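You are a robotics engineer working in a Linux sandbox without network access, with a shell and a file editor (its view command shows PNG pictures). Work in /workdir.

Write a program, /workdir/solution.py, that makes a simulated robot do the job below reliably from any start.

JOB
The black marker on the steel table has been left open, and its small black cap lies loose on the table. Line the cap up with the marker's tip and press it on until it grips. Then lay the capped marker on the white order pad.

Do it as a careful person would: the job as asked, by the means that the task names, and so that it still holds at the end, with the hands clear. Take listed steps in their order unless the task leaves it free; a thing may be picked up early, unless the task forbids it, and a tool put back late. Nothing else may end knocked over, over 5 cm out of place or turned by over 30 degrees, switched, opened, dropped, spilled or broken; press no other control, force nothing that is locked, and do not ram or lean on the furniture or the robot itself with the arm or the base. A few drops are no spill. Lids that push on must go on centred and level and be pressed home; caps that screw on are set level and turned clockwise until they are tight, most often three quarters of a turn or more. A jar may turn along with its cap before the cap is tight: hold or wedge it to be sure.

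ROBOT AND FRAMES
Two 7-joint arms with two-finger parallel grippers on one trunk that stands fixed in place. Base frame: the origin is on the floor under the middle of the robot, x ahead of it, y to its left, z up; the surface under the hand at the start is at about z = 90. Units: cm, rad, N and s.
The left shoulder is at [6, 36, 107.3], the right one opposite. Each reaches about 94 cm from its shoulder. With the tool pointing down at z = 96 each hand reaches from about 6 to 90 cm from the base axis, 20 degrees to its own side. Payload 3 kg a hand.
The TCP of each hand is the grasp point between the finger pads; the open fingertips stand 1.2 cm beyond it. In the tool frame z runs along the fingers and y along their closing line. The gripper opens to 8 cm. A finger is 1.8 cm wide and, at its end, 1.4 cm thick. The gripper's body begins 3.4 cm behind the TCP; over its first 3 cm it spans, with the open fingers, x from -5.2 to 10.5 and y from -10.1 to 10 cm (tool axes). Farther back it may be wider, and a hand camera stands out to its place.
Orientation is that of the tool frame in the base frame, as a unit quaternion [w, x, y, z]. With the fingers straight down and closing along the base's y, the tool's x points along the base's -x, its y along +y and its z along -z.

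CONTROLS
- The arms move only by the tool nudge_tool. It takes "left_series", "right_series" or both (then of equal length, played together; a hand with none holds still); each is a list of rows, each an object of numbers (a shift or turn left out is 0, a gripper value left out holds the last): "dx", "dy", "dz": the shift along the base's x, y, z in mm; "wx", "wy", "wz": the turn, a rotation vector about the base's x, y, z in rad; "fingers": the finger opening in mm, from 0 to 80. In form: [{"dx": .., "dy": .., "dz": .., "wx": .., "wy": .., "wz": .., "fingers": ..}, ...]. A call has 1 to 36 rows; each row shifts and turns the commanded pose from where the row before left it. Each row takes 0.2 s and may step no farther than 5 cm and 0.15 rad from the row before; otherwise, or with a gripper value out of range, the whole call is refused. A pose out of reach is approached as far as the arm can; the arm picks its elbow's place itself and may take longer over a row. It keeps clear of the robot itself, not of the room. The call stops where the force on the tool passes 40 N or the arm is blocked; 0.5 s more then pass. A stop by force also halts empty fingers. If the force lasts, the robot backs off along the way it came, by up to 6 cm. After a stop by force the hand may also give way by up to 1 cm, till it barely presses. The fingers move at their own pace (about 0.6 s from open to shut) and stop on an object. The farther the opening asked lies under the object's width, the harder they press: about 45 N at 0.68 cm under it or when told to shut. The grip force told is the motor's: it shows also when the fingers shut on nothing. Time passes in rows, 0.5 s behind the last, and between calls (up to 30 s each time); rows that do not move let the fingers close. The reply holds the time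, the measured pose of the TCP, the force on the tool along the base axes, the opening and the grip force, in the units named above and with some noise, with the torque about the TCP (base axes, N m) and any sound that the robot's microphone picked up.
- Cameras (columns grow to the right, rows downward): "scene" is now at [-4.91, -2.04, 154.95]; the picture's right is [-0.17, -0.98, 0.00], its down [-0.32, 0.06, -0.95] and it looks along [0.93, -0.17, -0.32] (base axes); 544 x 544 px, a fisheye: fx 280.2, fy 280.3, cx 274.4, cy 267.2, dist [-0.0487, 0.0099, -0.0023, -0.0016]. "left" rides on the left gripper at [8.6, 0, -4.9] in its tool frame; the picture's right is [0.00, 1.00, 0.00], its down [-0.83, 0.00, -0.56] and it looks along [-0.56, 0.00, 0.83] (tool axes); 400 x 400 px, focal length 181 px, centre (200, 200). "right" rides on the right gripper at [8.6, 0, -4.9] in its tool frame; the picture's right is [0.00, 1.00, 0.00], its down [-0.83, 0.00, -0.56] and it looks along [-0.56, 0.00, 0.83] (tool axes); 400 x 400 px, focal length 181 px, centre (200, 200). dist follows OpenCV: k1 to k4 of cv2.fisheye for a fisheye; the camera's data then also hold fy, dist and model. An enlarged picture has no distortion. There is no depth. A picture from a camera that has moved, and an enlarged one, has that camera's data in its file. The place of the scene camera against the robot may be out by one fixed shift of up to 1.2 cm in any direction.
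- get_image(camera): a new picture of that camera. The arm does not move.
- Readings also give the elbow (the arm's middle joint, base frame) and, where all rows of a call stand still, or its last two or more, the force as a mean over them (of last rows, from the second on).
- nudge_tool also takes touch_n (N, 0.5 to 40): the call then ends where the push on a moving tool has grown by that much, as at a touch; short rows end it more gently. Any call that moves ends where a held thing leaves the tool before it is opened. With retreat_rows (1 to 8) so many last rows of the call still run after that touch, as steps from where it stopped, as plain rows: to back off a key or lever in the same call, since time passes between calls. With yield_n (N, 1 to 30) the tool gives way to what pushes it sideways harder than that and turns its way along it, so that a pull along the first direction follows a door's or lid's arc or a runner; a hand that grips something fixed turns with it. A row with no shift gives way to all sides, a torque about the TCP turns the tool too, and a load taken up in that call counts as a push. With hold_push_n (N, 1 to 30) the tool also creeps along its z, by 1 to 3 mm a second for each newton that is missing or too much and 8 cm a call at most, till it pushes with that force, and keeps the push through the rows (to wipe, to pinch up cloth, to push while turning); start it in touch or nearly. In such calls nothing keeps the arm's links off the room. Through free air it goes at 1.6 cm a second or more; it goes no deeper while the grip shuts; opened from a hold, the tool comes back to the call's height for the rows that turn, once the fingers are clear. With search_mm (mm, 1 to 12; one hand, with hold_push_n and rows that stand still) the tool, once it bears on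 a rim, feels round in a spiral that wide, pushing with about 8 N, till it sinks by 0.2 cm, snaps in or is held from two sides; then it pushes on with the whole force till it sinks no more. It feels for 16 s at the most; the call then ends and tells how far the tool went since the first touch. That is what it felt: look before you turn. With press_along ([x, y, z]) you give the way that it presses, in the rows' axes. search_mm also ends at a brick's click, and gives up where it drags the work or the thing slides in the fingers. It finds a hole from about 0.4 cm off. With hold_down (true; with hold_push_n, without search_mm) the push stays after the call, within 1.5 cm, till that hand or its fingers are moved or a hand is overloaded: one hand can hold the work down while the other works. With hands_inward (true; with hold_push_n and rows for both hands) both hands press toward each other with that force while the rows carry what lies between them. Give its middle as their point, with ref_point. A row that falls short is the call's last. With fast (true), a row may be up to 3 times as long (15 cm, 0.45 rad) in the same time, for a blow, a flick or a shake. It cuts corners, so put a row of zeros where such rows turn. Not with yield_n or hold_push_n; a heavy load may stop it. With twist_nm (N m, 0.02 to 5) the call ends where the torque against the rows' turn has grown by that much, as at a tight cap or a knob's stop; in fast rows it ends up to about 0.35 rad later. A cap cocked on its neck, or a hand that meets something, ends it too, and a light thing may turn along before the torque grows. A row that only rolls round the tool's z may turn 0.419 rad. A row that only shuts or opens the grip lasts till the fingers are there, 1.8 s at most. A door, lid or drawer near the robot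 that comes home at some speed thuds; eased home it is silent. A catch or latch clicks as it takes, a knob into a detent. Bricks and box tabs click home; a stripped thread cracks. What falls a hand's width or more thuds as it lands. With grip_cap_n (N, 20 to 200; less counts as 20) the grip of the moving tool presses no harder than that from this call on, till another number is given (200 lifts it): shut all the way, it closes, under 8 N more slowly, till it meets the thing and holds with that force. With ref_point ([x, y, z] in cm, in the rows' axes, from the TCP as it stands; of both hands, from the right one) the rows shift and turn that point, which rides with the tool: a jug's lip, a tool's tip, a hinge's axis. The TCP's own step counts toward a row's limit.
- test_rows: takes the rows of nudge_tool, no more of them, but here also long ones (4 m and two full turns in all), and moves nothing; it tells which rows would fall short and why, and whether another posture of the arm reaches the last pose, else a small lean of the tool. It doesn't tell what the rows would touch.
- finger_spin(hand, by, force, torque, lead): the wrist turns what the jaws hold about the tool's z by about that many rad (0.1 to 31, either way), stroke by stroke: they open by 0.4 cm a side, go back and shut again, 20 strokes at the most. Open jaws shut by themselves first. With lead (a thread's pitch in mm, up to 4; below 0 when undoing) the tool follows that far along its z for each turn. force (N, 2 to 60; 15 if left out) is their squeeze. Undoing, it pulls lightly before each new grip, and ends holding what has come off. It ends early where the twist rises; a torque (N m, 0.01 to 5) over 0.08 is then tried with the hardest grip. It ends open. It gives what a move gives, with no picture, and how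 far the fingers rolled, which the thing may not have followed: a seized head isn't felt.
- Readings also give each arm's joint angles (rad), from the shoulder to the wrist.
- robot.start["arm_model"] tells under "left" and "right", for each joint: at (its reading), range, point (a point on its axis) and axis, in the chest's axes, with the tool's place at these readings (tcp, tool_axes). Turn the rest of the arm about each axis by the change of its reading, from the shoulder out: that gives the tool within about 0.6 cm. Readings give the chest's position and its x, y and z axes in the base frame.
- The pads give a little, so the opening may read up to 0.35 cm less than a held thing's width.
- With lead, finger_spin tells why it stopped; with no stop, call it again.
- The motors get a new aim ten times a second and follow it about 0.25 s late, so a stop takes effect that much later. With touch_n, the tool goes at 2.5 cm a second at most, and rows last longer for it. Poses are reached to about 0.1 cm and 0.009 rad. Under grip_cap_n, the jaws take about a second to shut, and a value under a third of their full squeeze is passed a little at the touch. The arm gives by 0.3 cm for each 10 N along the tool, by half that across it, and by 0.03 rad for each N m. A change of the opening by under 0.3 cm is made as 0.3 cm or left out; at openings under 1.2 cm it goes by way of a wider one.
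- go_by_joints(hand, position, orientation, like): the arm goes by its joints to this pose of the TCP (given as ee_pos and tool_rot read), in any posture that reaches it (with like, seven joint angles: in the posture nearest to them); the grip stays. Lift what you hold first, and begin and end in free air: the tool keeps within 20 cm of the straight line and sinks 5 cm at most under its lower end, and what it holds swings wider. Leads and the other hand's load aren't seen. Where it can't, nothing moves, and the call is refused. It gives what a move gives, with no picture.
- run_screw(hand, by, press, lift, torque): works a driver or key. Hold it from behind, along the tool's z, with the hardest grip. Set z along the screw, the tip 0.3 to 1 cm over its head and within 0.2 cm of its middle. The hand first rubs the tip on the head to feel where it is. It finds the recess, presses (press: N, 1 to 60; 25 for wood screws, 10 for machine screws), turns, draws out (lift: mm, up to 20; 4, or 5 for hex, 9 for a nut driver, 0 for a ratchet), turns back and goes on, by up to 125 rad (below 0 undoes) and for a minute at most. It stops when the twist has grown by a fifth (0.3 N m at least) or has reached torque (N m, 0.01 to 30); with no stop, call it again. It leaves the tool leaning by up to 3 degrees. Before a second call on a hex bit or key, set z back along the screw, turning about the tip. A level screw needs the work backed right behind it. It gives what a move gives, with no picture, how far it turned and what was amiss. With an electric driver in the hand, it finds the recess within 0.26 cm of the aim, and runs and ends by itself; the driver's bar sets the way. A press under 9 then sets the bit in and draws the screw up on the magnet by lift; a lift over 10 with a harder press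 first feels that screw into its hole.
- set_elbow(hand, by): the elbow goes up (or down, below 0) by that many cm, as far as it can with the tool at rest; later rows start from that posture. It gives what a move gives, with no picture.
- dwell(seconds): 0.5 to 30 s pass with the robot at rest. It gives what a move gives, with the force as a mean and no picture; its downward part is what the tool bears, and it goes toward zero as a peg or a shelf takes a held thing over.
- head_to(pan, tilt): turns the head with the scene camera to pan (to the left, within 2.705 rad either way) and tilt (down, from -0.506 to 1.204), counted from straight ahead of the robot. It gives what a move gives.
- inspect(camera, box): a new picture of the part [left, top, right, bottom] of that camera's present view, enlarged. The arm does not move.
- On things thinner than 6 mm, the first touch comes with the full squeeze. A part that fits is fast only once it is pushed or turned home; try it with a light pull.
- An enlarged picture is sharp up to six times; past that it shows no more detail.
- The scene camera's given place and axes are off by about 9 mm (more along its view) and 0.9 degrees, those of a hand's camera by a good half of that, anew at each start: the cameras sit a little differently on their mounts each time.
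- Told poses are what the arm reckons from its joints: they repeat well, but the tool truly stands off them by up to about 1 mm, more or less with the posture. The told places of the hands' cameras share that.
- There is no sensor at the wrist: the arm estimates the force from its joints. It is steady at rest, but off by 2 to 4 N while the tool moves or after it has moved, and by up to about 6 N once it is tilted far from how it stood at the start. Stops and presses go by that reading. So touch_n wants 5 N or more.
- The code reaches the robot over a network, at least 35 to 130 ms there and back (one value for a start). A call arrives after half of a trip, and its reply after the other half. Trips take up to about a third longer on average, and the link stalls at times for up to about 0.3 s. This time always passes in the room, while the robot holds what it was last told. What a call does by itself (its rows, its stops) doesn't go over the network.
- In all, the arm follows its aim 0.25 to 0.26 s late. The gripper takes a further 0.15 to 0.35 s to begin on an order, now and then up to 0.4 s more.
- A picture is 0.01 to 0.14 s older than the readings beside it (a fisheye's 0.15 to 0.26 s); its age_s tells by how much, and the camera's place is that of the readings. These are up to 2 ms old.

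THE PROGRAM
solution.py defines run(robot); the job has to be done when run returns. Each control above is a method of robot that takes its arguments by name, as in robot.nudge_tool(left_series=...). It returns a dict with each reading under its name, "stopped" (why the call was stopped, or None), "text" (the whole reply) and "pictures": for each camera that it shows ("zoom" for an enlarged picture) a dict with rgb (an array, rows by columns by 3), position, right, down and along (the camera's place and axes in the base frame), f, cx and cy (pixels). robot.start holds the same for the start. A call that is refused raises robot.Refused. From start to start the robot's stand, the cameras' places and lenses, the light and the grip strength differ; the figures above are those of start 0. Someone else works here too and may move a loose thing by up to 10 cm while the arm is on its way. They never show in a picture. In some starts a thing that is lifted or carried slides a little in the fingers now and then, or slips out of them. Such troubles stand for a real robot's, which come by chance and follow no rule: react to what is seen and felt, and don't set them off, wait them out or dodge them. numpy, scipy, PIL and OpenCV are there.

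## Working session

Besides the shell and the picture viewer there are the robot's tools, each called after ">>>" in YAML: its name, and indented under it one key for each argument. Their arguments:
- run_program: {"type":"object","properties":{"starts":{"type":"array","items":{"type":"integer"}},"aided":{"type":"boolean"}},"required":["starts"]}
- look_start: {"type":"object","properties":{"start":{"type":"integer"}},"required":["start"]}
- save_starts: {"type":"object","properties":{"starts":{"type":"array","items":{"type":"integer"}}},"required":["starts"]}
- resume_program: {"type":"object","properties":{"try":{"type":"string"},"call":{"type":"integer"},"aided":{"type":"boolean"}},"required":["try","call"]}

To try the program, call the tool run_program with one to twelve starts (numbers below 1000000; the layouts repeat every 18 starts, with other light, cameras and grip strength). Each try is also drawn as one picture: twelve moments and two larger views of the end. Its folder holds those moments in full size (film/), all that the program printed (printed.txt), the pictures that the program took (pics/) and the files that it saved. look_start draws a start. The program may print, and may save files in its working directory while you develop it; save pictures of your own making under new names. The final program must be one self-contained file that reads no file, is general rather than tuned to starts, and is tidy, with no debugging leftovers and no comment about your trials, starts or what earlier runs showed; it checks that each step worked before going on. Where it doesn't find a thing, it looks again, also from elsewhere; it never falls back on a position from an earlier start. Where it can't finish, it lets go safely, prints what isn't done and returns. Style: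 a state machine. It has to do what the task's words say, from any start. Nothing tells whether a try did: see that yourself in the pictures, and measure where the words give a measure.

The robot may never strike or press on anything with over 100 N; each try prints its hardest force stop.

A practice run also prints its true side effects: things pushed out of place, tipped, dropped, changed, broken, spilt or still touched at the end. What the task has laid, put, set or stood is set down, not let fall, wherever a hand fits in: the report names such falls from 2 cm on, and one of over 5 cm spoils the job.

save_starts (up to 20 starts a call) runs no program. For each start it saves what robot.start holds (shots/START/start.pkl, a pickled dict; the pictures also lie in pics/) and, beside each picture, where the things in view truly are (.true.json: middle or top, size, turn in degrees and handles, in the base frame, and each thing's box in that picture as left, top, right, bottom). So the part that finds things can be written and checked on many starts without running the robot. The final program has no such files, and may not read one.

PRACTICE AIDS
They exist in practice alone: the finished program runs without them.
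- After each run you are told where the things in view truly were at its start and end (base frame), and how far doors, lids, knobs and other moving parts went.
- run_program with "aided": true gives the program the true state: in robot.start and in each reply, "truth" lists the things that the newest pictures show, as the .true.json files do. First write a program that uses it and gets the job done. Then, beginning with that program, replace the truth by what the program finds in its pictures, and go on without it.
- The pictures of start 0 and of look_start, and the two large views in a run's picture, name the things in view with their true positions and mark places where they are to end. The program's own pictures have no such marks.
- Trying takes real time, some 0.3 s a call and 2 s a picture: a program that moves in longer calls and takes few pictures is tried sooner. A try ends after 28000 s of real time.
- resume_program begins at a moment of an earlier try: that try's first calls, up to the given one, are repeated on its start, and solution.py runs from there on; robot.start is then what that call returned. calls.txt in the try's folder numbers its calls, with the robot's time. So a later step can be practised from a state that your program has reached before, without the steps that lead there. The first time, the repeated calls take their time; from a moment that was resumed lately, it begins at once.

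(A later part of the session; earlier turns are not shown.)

View /tmp/a.png

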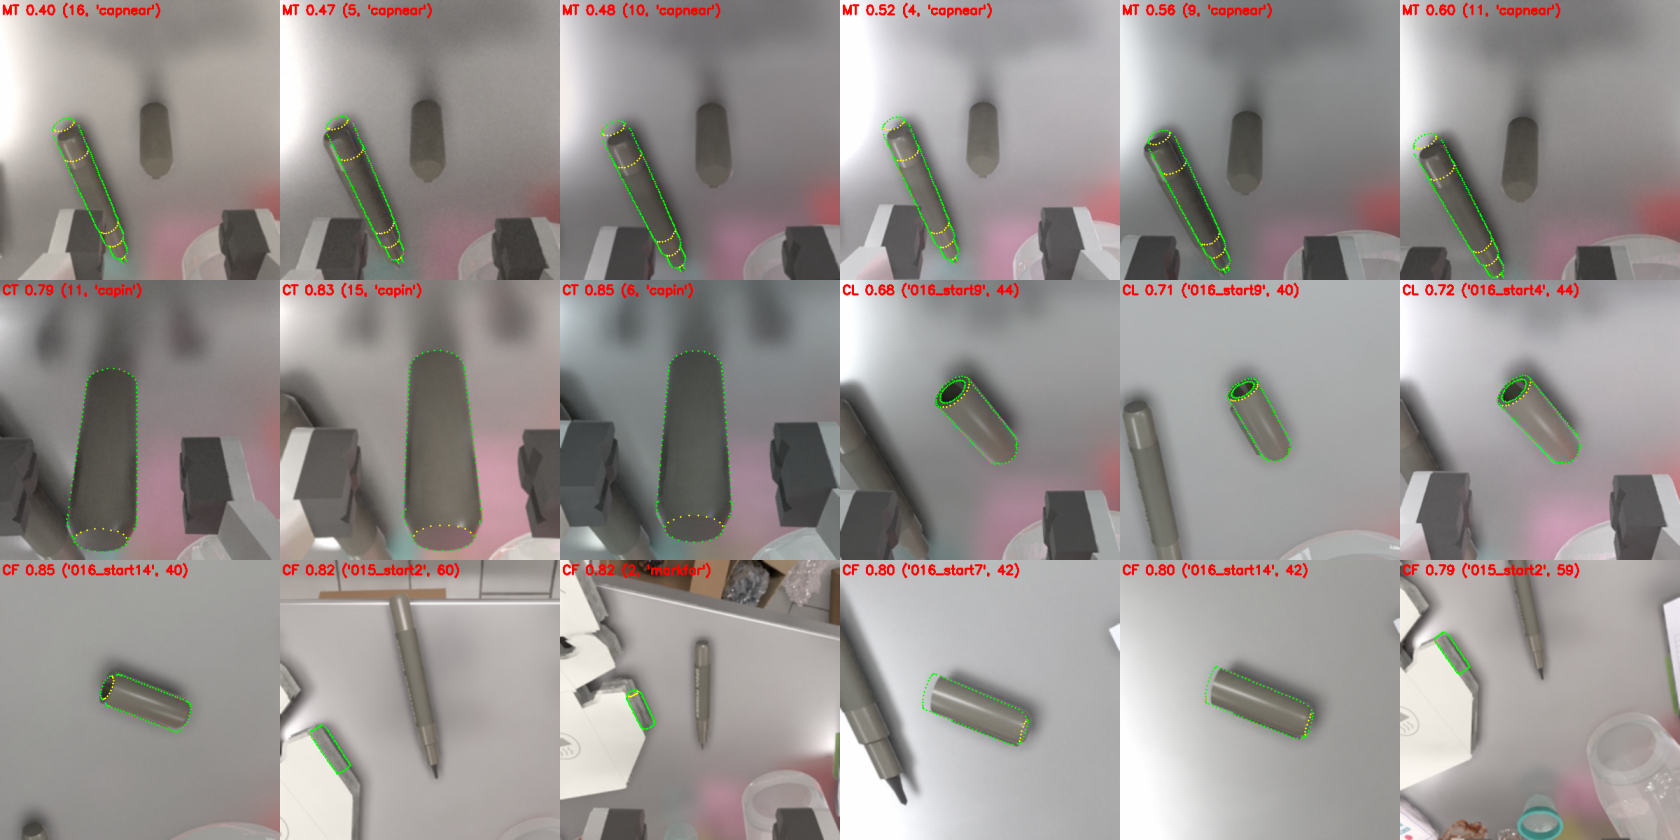

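```bash
cd /workdir && ls && wc -l src/*.py && cat build.sh && cat src/a_geometry.py src/b_fit.py
```

```text
base.py
build.sh
cal.pkl
cloud.pkl
collect.py
dat.py
dev.py
devlog.py
kin.py
meas.py
mont.py
pics
runs
sc_neg.py
shots
solution.py
src
start0
t_cal.py
t_dbg.py
t_dbg2.py
t_feat.py
t_find.py
t_find2.py
t_finger.py
t_finger2.py
t_hand.py
t_held.py
t_lab.py
t_list.py
t_moves.py
t_mprof.py
t_pad.py
t_prof.py
t_sc.py
t_sc2.py
t_sc3.py
t_set.py
t_show.py
t_st.py
   85 src/a_geometry.py
  242 src/b_fit.py
  285 src/c_find.py
   68 src/d_held.py
   62 src/d_room.py
  105 src/e_poses.py
  135 src/f_arms.py
  223 src/g_skills.py
  291 src/h_job.py
 1496 total
#!/bin/bash
# build.sh [final | scenario file]
cd /workdir
if [ "$1" = final ]; then cat src/*.py > solution.py; else cat src/*.py devlog.py $1 > solution.py; fi
python -c "import ast;ast.parse(open('solution.py').read())" && python -B -c "import solution" && wc -l solution.py
"""Caps the open marker and lays it on the order pad.

The left hand takes the cap and the right hand the marker. Every position comes from the cameras:
the outlines of the parts are fitted to the edges in the pictures, and what stands around them is
mapped by stereo. The state machine is the class Job at the end.

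Units are cm, rad and N; a pose is a 4 x 4 matrix.
"""
from collections import Counter, namedtuple
from contextlib import suppress
from enum import Enum, auto
from functools import lru_cache

import cv2
import numpy as np
from scipy import ndimage
from scipy.spatial import cKDTree
from scipy.spatial.transform import Rotation

# ---------------------------------------------------------------------------------------------
# Poses
# ---------------------------------------------------------------------------------------------
X, Y, Z = np.eye(3)


def unit(vectors):
    return vectors / np.maximum(np.linalg.norm(vectors, axis=-1, keepdims=True), 1e-9)


def pose(position=(0, 0, 0), rotation=np.eye(3)):
    matrix = np.eye(4)
    matrix[:3, :3], matrix[:3, 3] = rotation, position
    return matrix


def turn(vector):
    return pose(rotation=Rotation.from_rotvec(vector).as_matrix())


def motion(six):
    """A shift by the first three numbers with a turn by the last three."""
    return pose(six[:3]) @ turn(six[3:6])


def aimed(position, z_axis, x_axis):
    """The pose with this z axis whose x axis comes nearest to the given one."""
    z_axis = unit(np.asarray(z_axis, float))
    x_axis = unit(x_axis - z_axis * (x_axis @ z_axis))
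    return pose(position, np.column_stack([x_axis, np.cross(z_axis, x_axis), z_axis]))


def level(heading):
    return np.array([np.cos(heading), np.sin(heading), 0.0])


def heading_of(vector):
    return np.arctan2(vector[1], vector[0])


def inverse(matrix):
    return pose(-matrix[:3, :3].T @ matrix[:3, 3], matrix[:3, :3].T)


def moved(matrix, points):
    return np.asarray(points) @ matrix[:3, :3].T + matrix[:3, 3]


def turn_between(start, end):
    return Rotation.from_matrix(end[:3, :3] @ start[:3, :3].T).as_rotvec()


def near(one, other, distance, angle):
    return (np.linalg.norm(one[:3, 3] - other[:3, 3]) < distance
            and np.linalg.norm(turn_between(one, other)) < angle)


def grid(*ranges):
    """All combinations of the given values, one in each row."""
    return np.stack(np.meshgrid(*ranges, indexing='ij'), -1).reshape(-1, len(ranges)).astype(float)


def span(low, high, step):
    return np.linspace(low, high, int(np.ceil((high - low) / step - 1e-6)) + 1)


# ---------------------------------------------------------------------------------------------
# Pictures, and the fitting of outlines to them
# ---------------------------------------------------------------------------------------------
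Outline = namedtuple('Outline', 'points across darker')
Outline.__doc__ = """Points on edges, the directions across them, and whether the side behind is darker (1),
brighter (-1) or either (0)."""


def blurred(image, sigma):
    return cv2.GaussianBlur(image, (0, 0), sigma)


def sampled(image, pixels):
    """The image's values at these places (any array of column, row); zero outside it."""
    flat = pixels.reshape(-1, 2).astype(np.float32)
    rows = np.pad(flat, ((0, 1000 - len(flat) % 1000), (0, 0))).reshape(-1, 1000, 2)
    values = cv2.remap(image, rows, None, cv2.INTER_LINEAR)
    return values.reshape(-1, *image.shape[2:])[:len(flat)].reshape(pixels.shape[:-1] + image.shape[2:])


class View:
    """One picture and the pose of the camera that took it."""

    def __init__(self, picture, camera):
        self.camera = camera
        self.focal = picture['f']
        self.centre = np.array([picture['cx'], picture['cy']]) - 0.5
        self.rgb = blurred(np.asarray(picture['rgb'], np.float32)[..., :3], 0.9)
        self.size = np.array(self.rgb.shape[1::-1])
        self.grey = self.rgb.mean(2)
        d_row, d_column = np.gradient(self.rgb, axis=(0, 1))
        energy = (d_row ** 2 + d_column ** 2).mean(2)
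        self.noise = max(0.3, np.sqrt(np.percentile(energy, 35)))
        slopes = np.dstack([d_column.mean(2), d_row.mean(2)]) * np.sqrt(energy)[..., None]
        directions = np.dstack([(d_column ** 2 - d_row ** 2).mean(2), 2 * (d_column * d_row).mean(2), slopes])
        self.directions = directions / (energy + (2 + 2 * self.noise) ** 2)[..., None]
        self.softened = {}

    @property
    def eye(self):
        return self.camera[:3, 3]

    def project(self, points):
        local = (points - self.eye) @ self.camera[:3, :3]
        return self.centre + self.focal * local[..., :2] / np.maximum(local[..., 2:], 0.5)

    def shows(self, pixels, border=3):
        return ((pixels > border) & (pixels < self.size - 1 - border)).all(-1)

    def pixels_per_cm(self, point):
        return self.focal / max((point - self.eye) @ self.camera[:3, 2], 1.0)

    def trace(self, outline, placed):
        """Where a placed outline lies in the picture, and its normals there."""
        points = moved(placed, outline.points)
        across = outline.across @ placed[:3, :3].T
        along = unit(np.cross(across, points - self.eye))
        pixels = self.project(points)
        normals = unit(self.project(points + 0.01 * along) - pixels) @ [[0, 1], [-1, 0]]
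        outward = ((self.project(points + 0.01 * across) - pixels) * normals).sum(-1, keepdims=True)
        return pixels, normals * np.sign(outward)

    def support(self, outline, placed, shifts, slack):
        """For each shift of the outline, how well edges of the same direction run within slack cm of it."""
        if not len(outline.points):
            return np.zeros(len(shifts))
        points = moved(placed, outline.points)
        sigma = max(1, round(slack * self.pixels_per_cm(points.mean(0))))
        if sigma not in self.softened:
            soft = blurred(self.directions, sigma) - 0.7 * blurred(self.directions, 3 * sigma)
            self.softened[sigma] = soft * np.sqrt(sigma)
        nx, ny = self.trace(outline, placed)[1].T
        found = sampled(self.softened[sigma], self.project(points + shifts[:, None]))
        wanted = np.column_stack([nx * nx - ny * ny, 2 * nx * ny, outline.darker * nx, outline.darker * ny])
        return (found * wanted).sum(2).mean(1)

    def edges_near(self, outline, placed, reach):
        """For each point of the outline, the best edge within reach cm: pixel, normal and weight."""
        pixels, normals = self.trace(outline, placed)
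        reach = max(2.5, reach * self.pixels_per_cm(moved(placed, outline.points.mean(0))))
        steps = np.arange(-int(reach) - 3, int(reach) + 4)
        beside = (normals @ [[0, 1], [-1, 0]])[:, None, None] * np.array([-3, -1.5, 0, 1.5, 3])[:, None]
        places = (pixels[:, None] + normals[:, None] * steps[:, None])[:, :, None] + beside
        profile = sampled(self.rgb, places).mean(2)
        slope = (profile[:, 2:] - profile[:, :-2]) / 2
        strength = np.sqrt((slope ** 2).mean(2))
        before, peak, after = strength[:, :-2], strength[:, 1:-1], strength[:, 2:]
        steps = steps[2:-2]
        quality = peak / (peak + 1.5 + 2 * self.noise) * (peak >= before) * (peak > after)
        quality *= (peak > 0.5 + self.noise) & self.shows(places[:, 2:-2, 2])
        quality *= np.where(slope[:, 1:-1].mean(2) * outline.darker[:, None] < 0, 0.5, 1.0)
        best = np.arange(len(pixels)), (quality * np.exp(-0.7 * (steps / reach) ** 2)).argmax(1)
        bend = np.minimum(before[best] - 2 * peak[best] + after[best], -1e-6)
        offset = steps[best[1]] + np.clip(0.5 * (before[best] - after[best]) / bend, -0.5, 0.5)
        return pixels + normals * offset[:, None], normals, quality[best] * self.shows(pixels)


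Sighting = namedtuple('Sighting', 'view shape placed')


def outlines_of(sightings, blockers=()):
    """The visible outline of each sighting; the others in its view and the blockers may hide parts."""
    outlines = []
    for sighting in sightings:
        others = [(other.shape, other.placed) for other in sightings
                  if other.view is sighting.view and other is not sighting]
        outline = sighting.shape.outline(moved(inverse(sighting.placed), sighting.view.eye))
        points = moved(sighting.placed, outline.points)
        seen = sighting.view.shows(sighting.view.project(points))
        rays = points[:, None] + unit(sighting.view.eye - points)[:, None] * span(0.2, 9, 0.25)[:, None]
        for shape, placed in others + list(blockers):
            seen &= ~shape.contains(moved(inverse(placed), rays), 0.04).any(1)
        outlines.append(Outline(*(part[seen] for part in outline)))
    return outlines


def fit(sightings_at, spread, reaches, blockers=()):
    """Finds the numbers for which sightings_at(numbers) lies on the pictures' edges.

    spread says how far from zero each number is expected, and reaches how far edges are sought in each
    round. Also returns, for each sighting, the share of its outline that found an edge.
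    """
    spread = np.asarray(spread, float)
    numbers = np.zeros(len(spread))
    for reach in reaches:
        sightings = sightings_at(numbers)
        outlines = outlines_of(sightings, blockers)
        used = [k for k, outline in enumerate(outlines) if len(outline.points) >= 5]
        if not used:
            return numbers, np.zeros(len(sightings))
        edges = [sightings[k].view.edges_near(outlines[k], sightings[k].placed, reach) for k in used]
        owner = np.concatenate([np.full(len(outlines[k].points), k) for k in used])
        targets, normals, weights = (np.concatenate(part) for part in zip(*edges))
        scale = np.array([max(0.7, 0.25 * reach * s.view.pixels_per_cm(s.placed[:3, 3])) for s in sightings])[owner]

        def misses(values):
            now = sightings_at(values)
            pixels = [now[k].view.project(moved(now[k].placed, outlines[k].points)) for k in used]
            return ((np.concatenate(pixels) - targets) * normals).sum(1) / scale

        miss = misses(numbers)
        slopes = np.column_stack([(misses(numbers + step) - miss) / 0.01 for step in 0.01 * np.diag(spread)])
        change = np.zeros(len(spread))
        for _ in range(6):
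            weighted = slopes.T * (0.5 * weights / (1 + (miss + slopes @ change) ** 2 / 2))
            change = -np.linalg.solve(weighted @ slopes + np.eye(len(spread)), weighted @ miss + numbers / spread)
        numbers = numbers + change * spread
    on_edge = (np.abs(misses(numbers)) < 1.8) * np.minimum(1, weights / 0.4)
    return numbers, np.array([on_edge[owner == k].mean() if k in used else 0.0 for k in range(len(sightings))])


# ---------------------------------------------------------------------------------------------
# Shapes
# ---------------------------------------------------------------------------------------------
class Turned:
    """A body of revolution about its z axis, given as (z, radius) from the rear end to the working end.

    Its rings show as lines wherever they are in view, its blunt rings only against the background.
    """

    def __init__(self, profile, rings, bore=0.0, blunt=()):
        self.z, self.radius = np.array(profile, float).T
        self.bore = bore
        self.length = float(self.z[-1] - self.z[0])
        self.middle = (self.z[0] + self.z[-1]) / 2
        sides = []
        for (z0, r0), (z1, r1) in zip(profile, profile[1:]):
            count = int((z1 - z0) / 0.16)
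            sides += [(z0 + (z1 - z0) * t, r0 + (r1 - r0) * t, (r1 - r0) / (z1 - z0))
                      for t in (np.arange(count) + 0.5) / max(count, 1)]
        self.sides = np.array(sides)
        self.rings = np.array([(z, r, angle, (z, r) not in blunt) for z, r in [*rings, *blunt, (self.z[-1], bore)]
                               for angle in np.linspace(0, 2 * np.pi, int((72 if r == bore else 36) * r), endpoint=False)])

    def contains(self, points, margin=0.0):
        z = points[..., 2]
        within = (z > self.z[0] - margin) & (z < self.z[-1] + margin)
        return within & (np.hypot(points[..., 0], points[..., 1]) < np.interp(z, self.z, self.radius) + margin)

    def axis(self):
        return span(self.z[0], self.z[-1], 1.0)[:, None] * Z

    def distance(self, points):
        nearest = np.clip(points[..., 2:], self.z[0], self.z[-1]) * Z
        return np.linalg.norm(points - nearest, axis=-1) - self.radius.max()

    def outline(self, eye):
        z, radius, slope = np.tile(self.sides, (2, 1)).T
        cosine = (radius + slope * (eye[2] - z)) / max(np.hypot(eye[0], eye[1]), 1e-3)
        angle = heading_of(eye) + np.repeat([1, -1], len(self.sides)) * np.arccos(np.clip(cosine, -1, 1))
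        points = np.column_stack([radius * np.cos(angle), radius * np.sin(angle), z])[np.abs(cosine) < 1]
        along = np.column_stack([slope * np.cos(angle), slope * np.sin(angle), z * 0 + 1])[np.abs(cosine) < 1]
        z, radius, angle, sharp = self.rings.T
        on_ring = np.append(np.zeros(len(points), bool), sharp > 0)
        points = np.vstack([points, np.column_stack([radius * np.cos(angle), radius * np.sin(angle), z])])
        along = np.vstack([along, np.column_stack([-np.sin(angle), np.cos(angle), z * 0])])
        to_eye = unit(eye - points)
        across = unit(np.cross(along, to_eye))
        depths = 0.05 * np.arange(1, 36) + 0.004 * np.arange(1, 36) ** 2
        rays = points[:, None] + to_eye[:, None] * np.concatenate([depths, [0], -depths])[:, None]
        ahead, behind = (self.contains(rays + side * across[:, None]).any(1) for side in (0.06, -0.06))
        hidden = self.contains(rays[:, :len(depths)], -0.015).any(1)
        clear = ~hidden & (np.linalg.norm(np.cross(unit(along), to_eye), axis=1) > 0.25)
        seen = clear & (on_ring | (ahead != behind))
        on_bore = on_ring & np.isclose(np.hypot(*points.T[:2]), self.bore)
        darker = np.where(on_bore, np.sign((across * points)[:, :2].sum(1)), behind.astype(int) - ahead)
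        return Outline(points[seen], across[seen], darker[seen])


class Lines:
    """Straight edges, each given as start, end, the direction across it and which side is darker."""

    def __init__(self, lines, step):
        parts = [(np.add(start, t * np.subtract(end, start)), across, darker) for start, end, across, darker in lines
                 for t in np.linspace(0, 1, int(np.linalg.norm(np.subtract(end, start)) / step) + 1)]
        self.edges = Outline(*(np.array(part, float) for part in zip(*parts)))

    def contains(self, points, margin=0.0):
        return np.zeros(points.shape[:-1], bool)

    def outline(self, eye):
        return self.edges


class Boxes:
    """A solid made of boxes, each given as its ranges in x, y and z."""

    def __init__(self, boxes):
        self.boxes = np.array(boxes, float)

    def distance(self, points):
        gaps = [np.maximum(np.abs(points - box.mean(1)) - np.ptp(box, axis=1) / 2, 0) for box in self.boxes]
        return np.min([np.linalg.norm(gap, axis=-1) for gap in gaps], axis=0)

    def contains(self, points, margin=0.0):
        return self.distance(points) <= margin

    def surface(self, step):
        points = [(grid(*(span(low, high, step) for low, high in box)), box) for box in self.boxes]
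        return np.vstack([p[np.isclose(p[:, :, None], box).any((1, 2))] for p, box in points])
```

```bash
cd /workdir && cat src/c_find.py src/d_held.py src/d_room.py
```

```text
def bar(z_from, z_to, radius):
    return [(z_from, radius), (z_to, radius)]


# The marker's origin is the shoulder on which the cap seats; the cap's origin is the middle of its mouth.
BARREL = [(-10.08, 0.57)] + bar(-9.78, -8.1, 0.72) + bar(-8.1, -1.57, 0.748) + bar(-1.57, 0, 0.72)
BARREL_RINGS = [BARREL[0], (-8.1, 0.748), (-1.57, 0.748)]
NECK_LENGTH, TIP_LENGTH = 1.8, 3.28
NIB = [(NECK_LENGTH, 0.32), (2.6, 0.18), (3.12, 0.155), (TIP_LENGTH, 0.06)]
MARKER = Turned(BARREL + bar(0, NECK_LENGTH, 0.555) + NIB, BARREL_RINGS + [(0, 0.72), (NECK_LENGTH, 0.555)])
CAP = Turned([(-4.35, 0.59)] + bar(-3.95, 0, 0.81), [(-4.35, 0.59), (0, 0.81)], bore=0.6, blunt=[(-3.95, 0.81)])
CAPPED = Turned(BARREL + bar(0, 3.95, 0.81) + [(4.35, 0.59)], BARREL_RINGS + [(0, 0.81), (4.35, 0.59)])

TABLE = 90.0
PAD_SIZE, PAD_HEIGHT = np.array([19.7, 12.2]), 0.75
PAD_CORNERS = [(*(signs * PAD_SIZE / 2), 0) for signs in ((1, 1), (-1, 1), (-1, -1), (1, -1))]
PAD_SIDES = [Lines([(start, end, unit(np.add(start, end)), -1)], 0.3)
             for start, end in zip(PAD_CORNERS, PAD_CORNERS[1:] + PAD_CORNERS[:1])]


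def finger_edges(opening):
    """The borders of the two dark finger pads in the tool frame."""
    lines = []
    for side in (1, -1):
        def at(x, y, z):
            return x, side * (opening / 2 + y), z
        lines += [(at(0.717, 0.945, -0.6), at(0.717, 0.945, 0.5), side * Y, 1),
                  (at(0.717, 0.2, 0.92), at(0.717, 0.75, 0.92), Z, 1),
                  (at(0.7, 0.83, -0.597), at(-0.7, 0.775, -0.681), side * Y, 1),
                  (at(-0.85, 0.2, -0.681), at(-0.85, 0.65, -0.681), -Z, 1),
                  (at(0.717, 0.2, -0.597), at(0.717, 0.7, -0.597), Z, 0)]
    return Lines(lines, 0.08)


# ---------------------------------------------------------------------------------------------
# Finding things
# ---------------------------------------------------------------------------------------------
Found = namedtuple('Found', 'shape placed share')
Found.__doc__ = """A thing, its pose, and the share of its outline that the picture bears out."""


def surest(results):
    return max(results, key=lambda found: found.share, default=Found(None, None, 0.0))


def best_shift(sightings, shifts, slack, blockers=()):
    """The shift under which the sightings' outlines have the most support, and that support."""
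    support = sum(sighting.view.support(outline, sighting.placed, shifts, slack)
                  for sighting, outline in zip(sightings, outlines_of(sightings, blockers)))
    return support.max(), shifts[support.argmax()]


def leading(guesses, count):
    """The guesses with the highest scores; the score stands first in each."""
    return sorted(guesses, key=lambda guess: -guess[0])[:count]


def camera_error(views, openings, tool):
    """How the fingers must be moved to lie where the pictures show them, and how well they then fit."""
    camera = views[0].camera
    sightings = [Sighting(view, finger_edges(opening), tool) for view, opening in zip(views, openings)]
    across = span(-1.4, 1.4, 0.07)
    sight = aimed((0, 0, 0), tool[:3, 3] - camera[:3, 3], camera[:3, 0])
    guesses = [best_shift(sightings, moved(sight, grid(across, across, [depth])), 0.06)
               for depth in span(-1.7, 1.7, 0.12)]
    results = []
    for _, shift in leading(guesses, 3):
        def error(numbers):
            return camera @ motion(numbers) @ inverse(camera) @ pose(shift)
        numbers, shares = fit(lambda n: [s._replace(placed=error(n) @ tool) for s in sightings],
                              [0.4] * 3 + [0.004] * 3, (0.15, 0.08, 0.05, 0.04))
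        results.append((shares.mean(), error(numbers)))
    return leading(results, 1)[0]


def lying(shape, middle, heading):
    return aimed(middle, level(heading), Z) @ pose(-shape.middle * Z)


def standing(shape, middle):
    return aimed(middle, -Z, X) @ pose(-shape.middle * Z)


def stands(placed):
    return abs(placed[2, 2]) > 0.9


def likeness(sighting, blockers):
    """How much the picture looks like the part: edges all along its outline, dark grey within, lighter round it."""
    view, shape, placed = sighting
    eye = moved(inverse(placed), view.eye)
    outline = outlines_of([sighting], blockers)[0]
    z, radius = outline.points[:, 2], np.hypot(*outline.points.T[:2])
    border = (outline.darker != 0) & ~np.isclose(radius, shape.bore)
    if border.sum() < 12:
        return 0.0
    pixels, normals = view.trace(outline, placed)
    edges, _, weights = view.edges_near(outline, placed, 0.12)
    scale = view.pixels_per_cm(placed[:3, 3])
    on_edge = (np.linalg.norm(edges - pixels, axis=1) < max(1.2, 0.045 * scale)) * np.minimum(1, weights / 0.35)
    at_end = np.isclose(z, shape.z[0]) | np.isclose(z, shape.z[-1])
    stretch = np.where(at_end, -1 - (z > shape.middle), 2 * ((z - shape.z[0]) // 2.25) + (np.cross(outline.points, eye)[:, 2] > 0))
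    stretches = [on_edge[border & (stretch == k)] for k in np.unique(stretch)]
    worst = sorted(part.mean() for part in stretches if len(part) >= 4)[:3]

    def colours(depths):
        outward = scale * (outline.darker[:, None] * normals)[:, None] * depths[..., None]
        return np.log(sampled(view.rgb, (pixels[:, None] + outward)[border]) + 8)

    inside = colours(-radius[:, None] * [0.25, 0.5, 0.8])
    shade = np.median(inside)
    lighter_round = (colours(span(0.75, 1.35, 0.2)).mean(2) > shade + 0.1).mean() / 0.9
    grey = 1.35 - np.ptp(inside, axis=2).mean()
    even = 1.2 - np.abs(np.median(inside.mean(2), axis=1) - shade).mean()
    in_view = len(z) / len(shape.outline(eye).points) / 0.7
    return (0.8 * on_edge.mean() + 0.2 * np.mean(worst or [0])) * np.clip([lighter_round, grey, even, in_view], 0, 1).prod()


def settle(view, shape, placed, doubt, blockers):
    """Fits a resting part to the picture, starting from a pose that is right to within doubt cm."""
    pixel = 1 / view.pixels_per_cm(placed[:3, 3])

    def at(numbers):
        tilt = motion([0, 0, 0, numbers[3], numbers[4], 0])
        return pose(numbers[:3]) @ placed @ pose(shape.middle * Z) @ tilt @ pose(-shape.middle * Z)

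    tilts = [0.01, 0.01] if stands(placed) else [0.2, 0.1 / shape.length]
    numbers, _ = fit(lambda n: [Sighting(view, shape, at(n))], [1, 1, 0.5] + tilts,
                     (doubt + 2 * pixel, 0.6 * doubt + pixel, 0.3 * doubt + pixel, 0.04), blockers)
    return Found(shape, at(numbers), likeness(Sighting(view, shape, at(numbers)), blockers))


def find_near(view, shape, poses, radius, blockers):
    """The best fit of a resting part within radius of any of the given poses."""
    def shifted(placed, shifts, slack):
        support, shift = best_shift([Sighting(view, shape, placed)], shifts, slack, blockers)
        return support, pose(shift) @ placed

    slack = max(0.1, radius / 12)
    around = grid(span(-radius, radius, slack), span(-radius, radius, slack), [0])
    results = []
    for _, placed in leading([shifted(placed, around, slack) for placed in poses], 2):
        results.append(settle(view, shape, placed, 0.3, blockers))
        placed = results[-1].placed
        if not stands(placed) and results[-1].share > 0.15:
            lengthwise = span(-3, 3, 0.04)[:, None] * placed[:3, 2]
            results.append(settle(view, shape, shifted(placed, lengthwise, 0.04)[1], 0.3, blockers))
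    return surest(results)


def polished(view, found, blockers):
    """Tries a fit again from places close by, since a shadow can pass for the part's border."""
    for distance in (0.25, 0.12):
        shifts = [distance * level(heading_of(found.placed[:3, 1]) + k * np.pi / 2) for k in range(4)]
        found = surest([found] + [settle(view, found.shape, pose(shift) @ found.placed, 0.1, blockers) for shift in shifts])
    return found


def reversed_pose(part):
    return part.placed @ aimed(2 * part.shape.middle * Z, -Z, X)


def shows_bore(view, cap):
    """Whether the end of a lying cap that faces the camera is much darker than its wall."""
    toward = moved(inverse(cap.placed), view.eye)
    end = CAP.z[-1] if toward[2] > CAP.middle else CAP.z[0]
    disc = grid(span(-0.3, 0.3, 0.1), span(-0.3, 0.3, 0.1), [end])
    wall = grid([0.8], span(-0.4, 0.4, 0.1), span(-3.3, -1, 0.2))
    end_shade, wall_shade = (np.median(sampled(view.grey, view.project(moved(cap.placed, part)))) for part in (disc, wall))
    return end_shade / wall_shade


class Plan:
    """A grid of cells on the table, seen from above."""

    def __init__(self, middle, radius, step):
        self.step = step
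        self.xs, self.ys = (np.arange(value - radius, value + radius, step) for value in middle[:2])
        self.shape = len(self.xs), len(self.ys)

    def points(self, height):
        return grid(self.xs, self.ys, [height]).reshape(*self.shape, 3)

    def picture(self, view, height):
        """The view laid flat on the plane at this height, and where it shows that plane."""
        pixels = view.project(self.points(height))
        sigma = 0.35 * self.step * view.pixels_per_cm(view.eye + view.camera[:3, 2] * (view.eye[2] - height))
        return sampled(blurred(view.rgb, max(sigma, 0.3)), pixels), view.shows(pixels)

    def strip_mean(self, image, heading, length, width):
        reach = int(np.hypot(length, width) / 2 / self.step) + 1
        offsets = grid(*[np.arange(-reach, reach + 1) * self.step] * 2, [0]) @ turn(heading * Z)[:3, :2]
        kernel = np.clip((np.array([length, width]) / 2 - np.abs(offsets)) / self.step + 0.5, 0, 1).prod(1)
        return cv2.filter2D(image, -1, (kernel / kernel.sum()).reshape(2 * reach + 1, -1))

    def beside(self, image, offset):
        return ndimage.shift(image, -np.round(offset[:2] / self.step), order=0, mode='nearest')

    def peaks(self, score, apart, count):
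        """The cells of the highest local maxima."""
        is_peak = (score == ndimage.maximum_filter(score, int(2 * apart / self.step) + 1)) & (score > 0)
        return [tuple(cell) for cell in sorted(np.argwhere(is_peak), key=lambda c: -score[tuple(c)])[:count]]


def dark_bars(view, plan, height, length, count):
    """Middles and headings of the most distinct dark bars of about this length at this height."""
    rgb, shown = plan.picture(view, height)
    light = np.log(rgb.max(2) + 10)
    headings = np.arange(24) * np.pi / 24
    scores = np.zeros((len(headings), *plan.shape), np.float32)
    for heading, score in zip(headings, scores):
        along, across = level(heading), level(heading + np.pi / 2)
        piece = plan.strip_mean(light, heading, length / 4, 0.9)
        inside = np.where(shown, piece, np.inf)
        contrast = np.minimum(plan.beside(piece, 1.7 * across), plan.beside(piece, -1.7 * across)) - inside
        pieces = [plan.beside(contrast, t * length * along) for t in (-0.27, 0, 0.27)]
        ends = [plan.beside(piece, side * (0.5 * length + 2.0) * along) - inside for side in (1, -1)]
        least = np.maximum(np.min(pieces + (ends if length < 6 else []), axis=0), 0)
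        score[:] = least / (least + 0.15)
    best_headings = headings[ndimage.gaussian_filter1d(scores, 1, axis=0, mode='wrap').argmax(0)]
    return [(plan.points(height)[cell], best_headings[cell])
            for cell in plan.peaks(blurred(scores.max(0), 1), length / 6 + 1, count)]


def middle_of(found):
    return moved(found.placed, found.shape.middle * Z)


def lies_alike(one, other, distance):
    """Whether two fits put the part at the same place."""
    ends = [moved(found.placed, found.shape.axis()[[0, -1]]) for found in (one, other)]
    reversed_too = [ends[1][::-1]] if one.shape is CAPPED else []
    return any(np.linalg.norm((ends[0] - end)[:, :2], axis=1).max() < distance for end in [ends[1]] + reversed_too)


def part_guesses(view, plan, shapes):
    """Places in the plan where the view shows something like one of the shapes, each with its likely poses."""
    length, count = shapes[0].length, min(12, round(len(plan.xs) * plan.step / shapes[0].length) + 1)
    guesses = [(shape, [lying(shape, middle, heading + flip + offset / length) for offset in (-0.9, 0, 0.9)])
               for middle, heading in dark_bars(view, plan, TABLE + 0.9, length, count)
               for shape in shapes for flip in (0, np.pi)]
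    if CAP in shapes:
        guesses += [(CAP, [standing(CAP, middle)]) for middle, _ in dark_bars(view, plan, TABLE + 2.3, 2.6, count)]
    return guesses


def find_parts(view, plan, shapes, blockers):
    """Fits of the shapes resting at different places in the plan, apart from the blockers; the best first."""
    fits = [find_near(view, shape, poses, 1 + shape.length / 12, blockers)
            for shape, poses in part_guesses(view, plan, shapes)]
    results, taken = [], list(blockers)
    for found in sorted(fits, key=lambda found: -found.share):
        if all(shape.distance(moved(inverse(placed), middle_of(found))) > 0.4 for shape, placed in taken):
            results.append(polished(view, found, blockers) if found.share > 0.25 and len(results) < 2 else found)
            taken.append((found.shape, found.placed))
    return sorted(results, key=lambda found: -found.share)


def find_pad(view, plan, blockers):
    """The best fit of the order pad, a light rectangle, anywhere in the plan."""
    rgb, shown = plan.picture(view, TABLE + PAD_HEIGHT)
    light = np.log(rgb.min(2) + 10)
    shown = ndimage.binary_erosion(shown, iterations=3)
    light = light[tuple(ndimage.distance_transform_edt(~shown, return_distances=False, return_indices=True))]
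    headings = span(-np.pi / 2, np.pi / 2, 0.08)
    scores = np.zeros((len(headings), *plan.shape))
    for heading, score in zip(headings, scores):
        for quarter, (reach, length) in enumerate([PAD_SIZE, PAD_SIZE[::-1]] * 2):
            outward = level(heading + quarter * np.pi / 2)
            strip = np.where(shown, plan.strip_mean(light, heading_of(outward), 1.0, length - 2), np.nan)
            step = plan.beside(strip, (reach / 2 - 0.7) * outward) - plan.beside(strip, (reach / 2 + 0.7) * outward)
            score += np.nan_to_num(np.maximum(step, -0.03) / (np.abs(step) + 0.15))
    results = []
    for cell in plan.peaks(scores.max(0), 3.0, 8):
        start = pose(plan.points(TABLE + PAD_HEIGHT)[cell]) @ turn(headings[scores[:, cell[0], cell[1]].argmax()] * Z)

        def at(numbers):
            return start @ motion([*numbers[:3], 0, 0, numbers[3]])

        numbers, shares = fit(lambda n: [Sighting(view, side, at(n)) for side in PAD_SIDES],
                              [1, 1, 0.3, 0.1], (1.2, 0.8, 0.5, 0.4, 0.3), blockers)
        results.append(Found(None, at(numbers), shares.mean()))
    return surest(results)


# ---------------------------------------------------------------------------------------------
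# Measuring how the parts sit in the hands
# ---------------------------------------------------------------------------------------------
Hold = namedtuple('Hold', 'shape grip')
Hold.__doc__ = """A held part and its pose in the tool frame."""


def search_hold(views, tool, hold, blockers, play):
    """Roughly where a held part sits: between the pads it can slide, by up to play cm, and pivot."""
    along, slack = hold.grip[:3, 2], max(0.04, play / 20)
    steps = grid(span(-play, play, slack), span(-0.2, 0.2, 0.1), span(-play / 2, play / 2, slack))
    shifts = steps @ np.array([along, Y, np.cross(along, Y)]) @ tool[:3, :3].T
    guesses = []
    for pivot in span(-0.25 * play, 0.25 * play, 0.25 / hold.shape.length):
        grip = turn(pivot * Y) @ hold.grip
        support, shift = best_shift([Sighting(view, hold.shape, tool @ grip) for view in views], shifts, slack, blockers)
        guesses.append((support - 0.3 * abs(pivot) / hold.shape.length, pose(shift @ tool[:3, :3]) @ grip))
    return hold._replace(grip=leading(guesses, 1)[0][1])


def register(view, parts, blockers):
    """Shifts a view's camera sideways so that parts whose poses are known lie on their pictures."""
    for radius, slack in ((4.5, 0.15), (0.5, 0.04)):
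        shifts = grid(*[span(-radius, radius, slack)] * 2) @ view.camera[:3, :2].T
        shift = best_shift([Sighting(view, *part) for part in parts], shifts, slack, blockers)[1]
        view.camera = pose(-shift) @ view.camera


def fit_holds(views, tools, holds, blockers):
    """Fits both held parts to the pictures of the two hands' cameras and, last, the scene camera.

    Each hand, with its camera, and the scene camera may stand a little off their told poses. Returns
    the share of each outline that each view bears out, the holds and the poses of the parts.
    """
    frame = pose((tools[0] @ holds[0].grip)[:3, 3], views[-1].camera[:3, :3])

    def state(numbers):
        motions = [motion(six) for six in numbers.reshape(-1, 6)]
        errors = [frame @ error @ inverse(frame) for error in motions[2:]]
        now = [hold._replace(grip=slide @ hold.grip) for hold, slide in zip(holds, motions)]
        return errors, now, [error @ tool @ hold.grip for error, tool, hold in zip(errors, tools, now)]

    def sightings_at(numbers):
        errors, _, places = state(numbers)
        return [Sighting(view, hold.shape, inverse(error) @ placed)
                for view, error in zip(views, errors) for hold, placed in zip(holds, places)]

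    spread = [0.3, 0.05, 0.3, 0.008, 0.04, 0.008] * 2 + ([0.1] * 3 + [0.004] * 3) * 2 + [0.2, 0.2, 1.0] + [0.014] * 3
    numbers, shares = fit(sightings_at, spread, (0.2, 0.14, 0.1, 0.07, 0.05, 0.04, 0.03), blockers)
    return (shares.reshape(3, 2), *state(numbers)[1:])


def measure_holds(views, tools, holds, blockers, play):
    """Where the cap and the marker sit in the hands, as fit_holds tells it, from the best of several starts."""
    def parts():
        return [(hold.shape, tool @ hold.grip) for tool, hold in zip(tools, holds)]

    holds = list(holds)
    holds[1] = search_hold(views[:2], tools[1], holds[1], blockers + parts()[:1], play)
    register(views[2], parts(), blockers)
    sought = search_hold(views, tools[0], holds[0], blockers + parts()[1:], play / 2).grip
    unpivoted = pose(moved(sought, CAP.middle * Z), holds[0].grip[:3, :3]) @ pose(-CAP.middle * Z)
    shifts = grid([-0.18, 0, 0.18], [0], [-0.2, 0, 0.2])
    grips = [pose(shift) @ sought for shift in shifts] + [unpivoted, holds[0].grip]
    results = [fit_holds(views, tools, [Hold(CAP, grip), holds[1]], blockers) for grip in grips]
    return max(results, key=lambda result: np.sqrt(result[0]).sum())


# ---------------------------------------------------------------------------------------------
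# What stands about on the table
# ---------------------------------------------------------------------------------------------
def stereo_points(views):
    """Points on the edges in the first view; the others come in pairs taken to either side of it."""
    first = views[0]
    details = [np.arctan((blurred(view.grey, 0.5) - blurred(view.grey, 2.5)) / 6) for view in views]
    pixels = grid(np.arange(first.size[1]), np.arange(first.size[0]))[:, ::-1].reshape(*first.size[::-1], 2)
    rays = np.dstack([(pixels - first.centre) / first.focal, np.ones(first.grey.shape)]) @ first.camera[:3, :3].T
    nearness = np.linspace(0.002, 1 / 14, 160)
    costs = np.zeros((len(nearness), *first.grey.shape), np.float32)
    for cost, near in zip(costs, nearness):
        misfits = []
        for view, detail in zip(views[1:], details[1:]):
            places = view.project(first.eye + rays / near).astype(np.float32)
            seen = cv2.remap(detail, places, None, cv2.INTER_LINEAR, borderValue=9)
            misfits.append(blurred(np.minimum((seen - details[0]) ** 2, 1), 1.8))
        for one, other in zip(misfits[::2], misfits[1::2]):
            cost += 0.4 * np.minimum(one, other) + 0.05 * (one + other)
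    best = costs.argmin(0)
    lowest = costs.min(0)
    rival = np.where(np.abs(np.arange(len(nearness))[:, None, None] - best) > 6, costs, np.inf).min(0)
    texture = blurred(details[0] ** 2, 1.8)
    sure = (lowest < 0.4 * rival) & (lowest < 0.3 * texture) & (np.abs(details[0]) > 0.12 + 0.1 * first.noise)
    sure &= first.shows(pixels, 6) & (best > 0) & (best < len(nearness) - 1)
    before, after = (np.take_along_axis(costs, np.clip(best + k, 0, len(costs) - 1)[None], 0)[0] for k in (-1, 1))
    exact = best + 0.5 * (before - after) / np.maximum(before - 2 * lowest + after, 1e-9)
    points = first.eye + rays[sure] / np.interp(exact[sure], np.arange(len(nearness)), nearness)[:, None]
    return points[[len(near) >= 12 for near in cKDTree(points).query_ball_point(points, 1.0)]]


class Room:
    """The table, the pad and the things round them, from points seen on them; the parts are left out.

    Only top edges show reliably, so each point counts as a column that is the wider the higher it is.
    """

    def __init__(self, points, pad, parts):
        self.pad = pad
        self.front = np.percentile(points[np.abs(points[:, 2] - TABLE) < 1, 0], 2)
        for part in parts:
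            points = points[part.shape.distance(moved(inverse(part.placed), points)) > 1.2]
        points = points[(points[:, 2] > TABLE + 1.6) & (points[:, 2] < TABLE + 32) & (points[:, 0] > self.front - 3)]
        self.corner, self.step = np.array([35.0, -55.0, TABLE - 2]), 0.5
        heights = np.zeros((140, 220), np.float32)
        for row, column, layer in (points[points[:, 2].argsort()] - self.corner) / self.step:
            cv2.circle(heights, (round(16 * column), round(16 * row)), round(16 * 0.08 * layer), layer, -1, shift=4)
        solid = np.arange(90) < heights[..., None]
        solid[-1, -1, 0] = True
        self.field = self.step * (ndimage.distance_transform_edt(~solid) - ndimage.distance_transform_edt(solid))

    def distance(self, points):
        return ndimage.map_coordinates(self.field, ((points - self.corner) / self.step).T, order=1, mode='nearest')

    def within_pad(self, points):
        """How far inside the pad's border each point lies."""
        return (PAD_SIZE / 2 - np.abs(moved(inverse(self.pad), points)[..., :2])).min(-1)

    def ground(self, points):
        return TABLE + PAD_HEIGHT * (self.within_pad(points) > 0)
```

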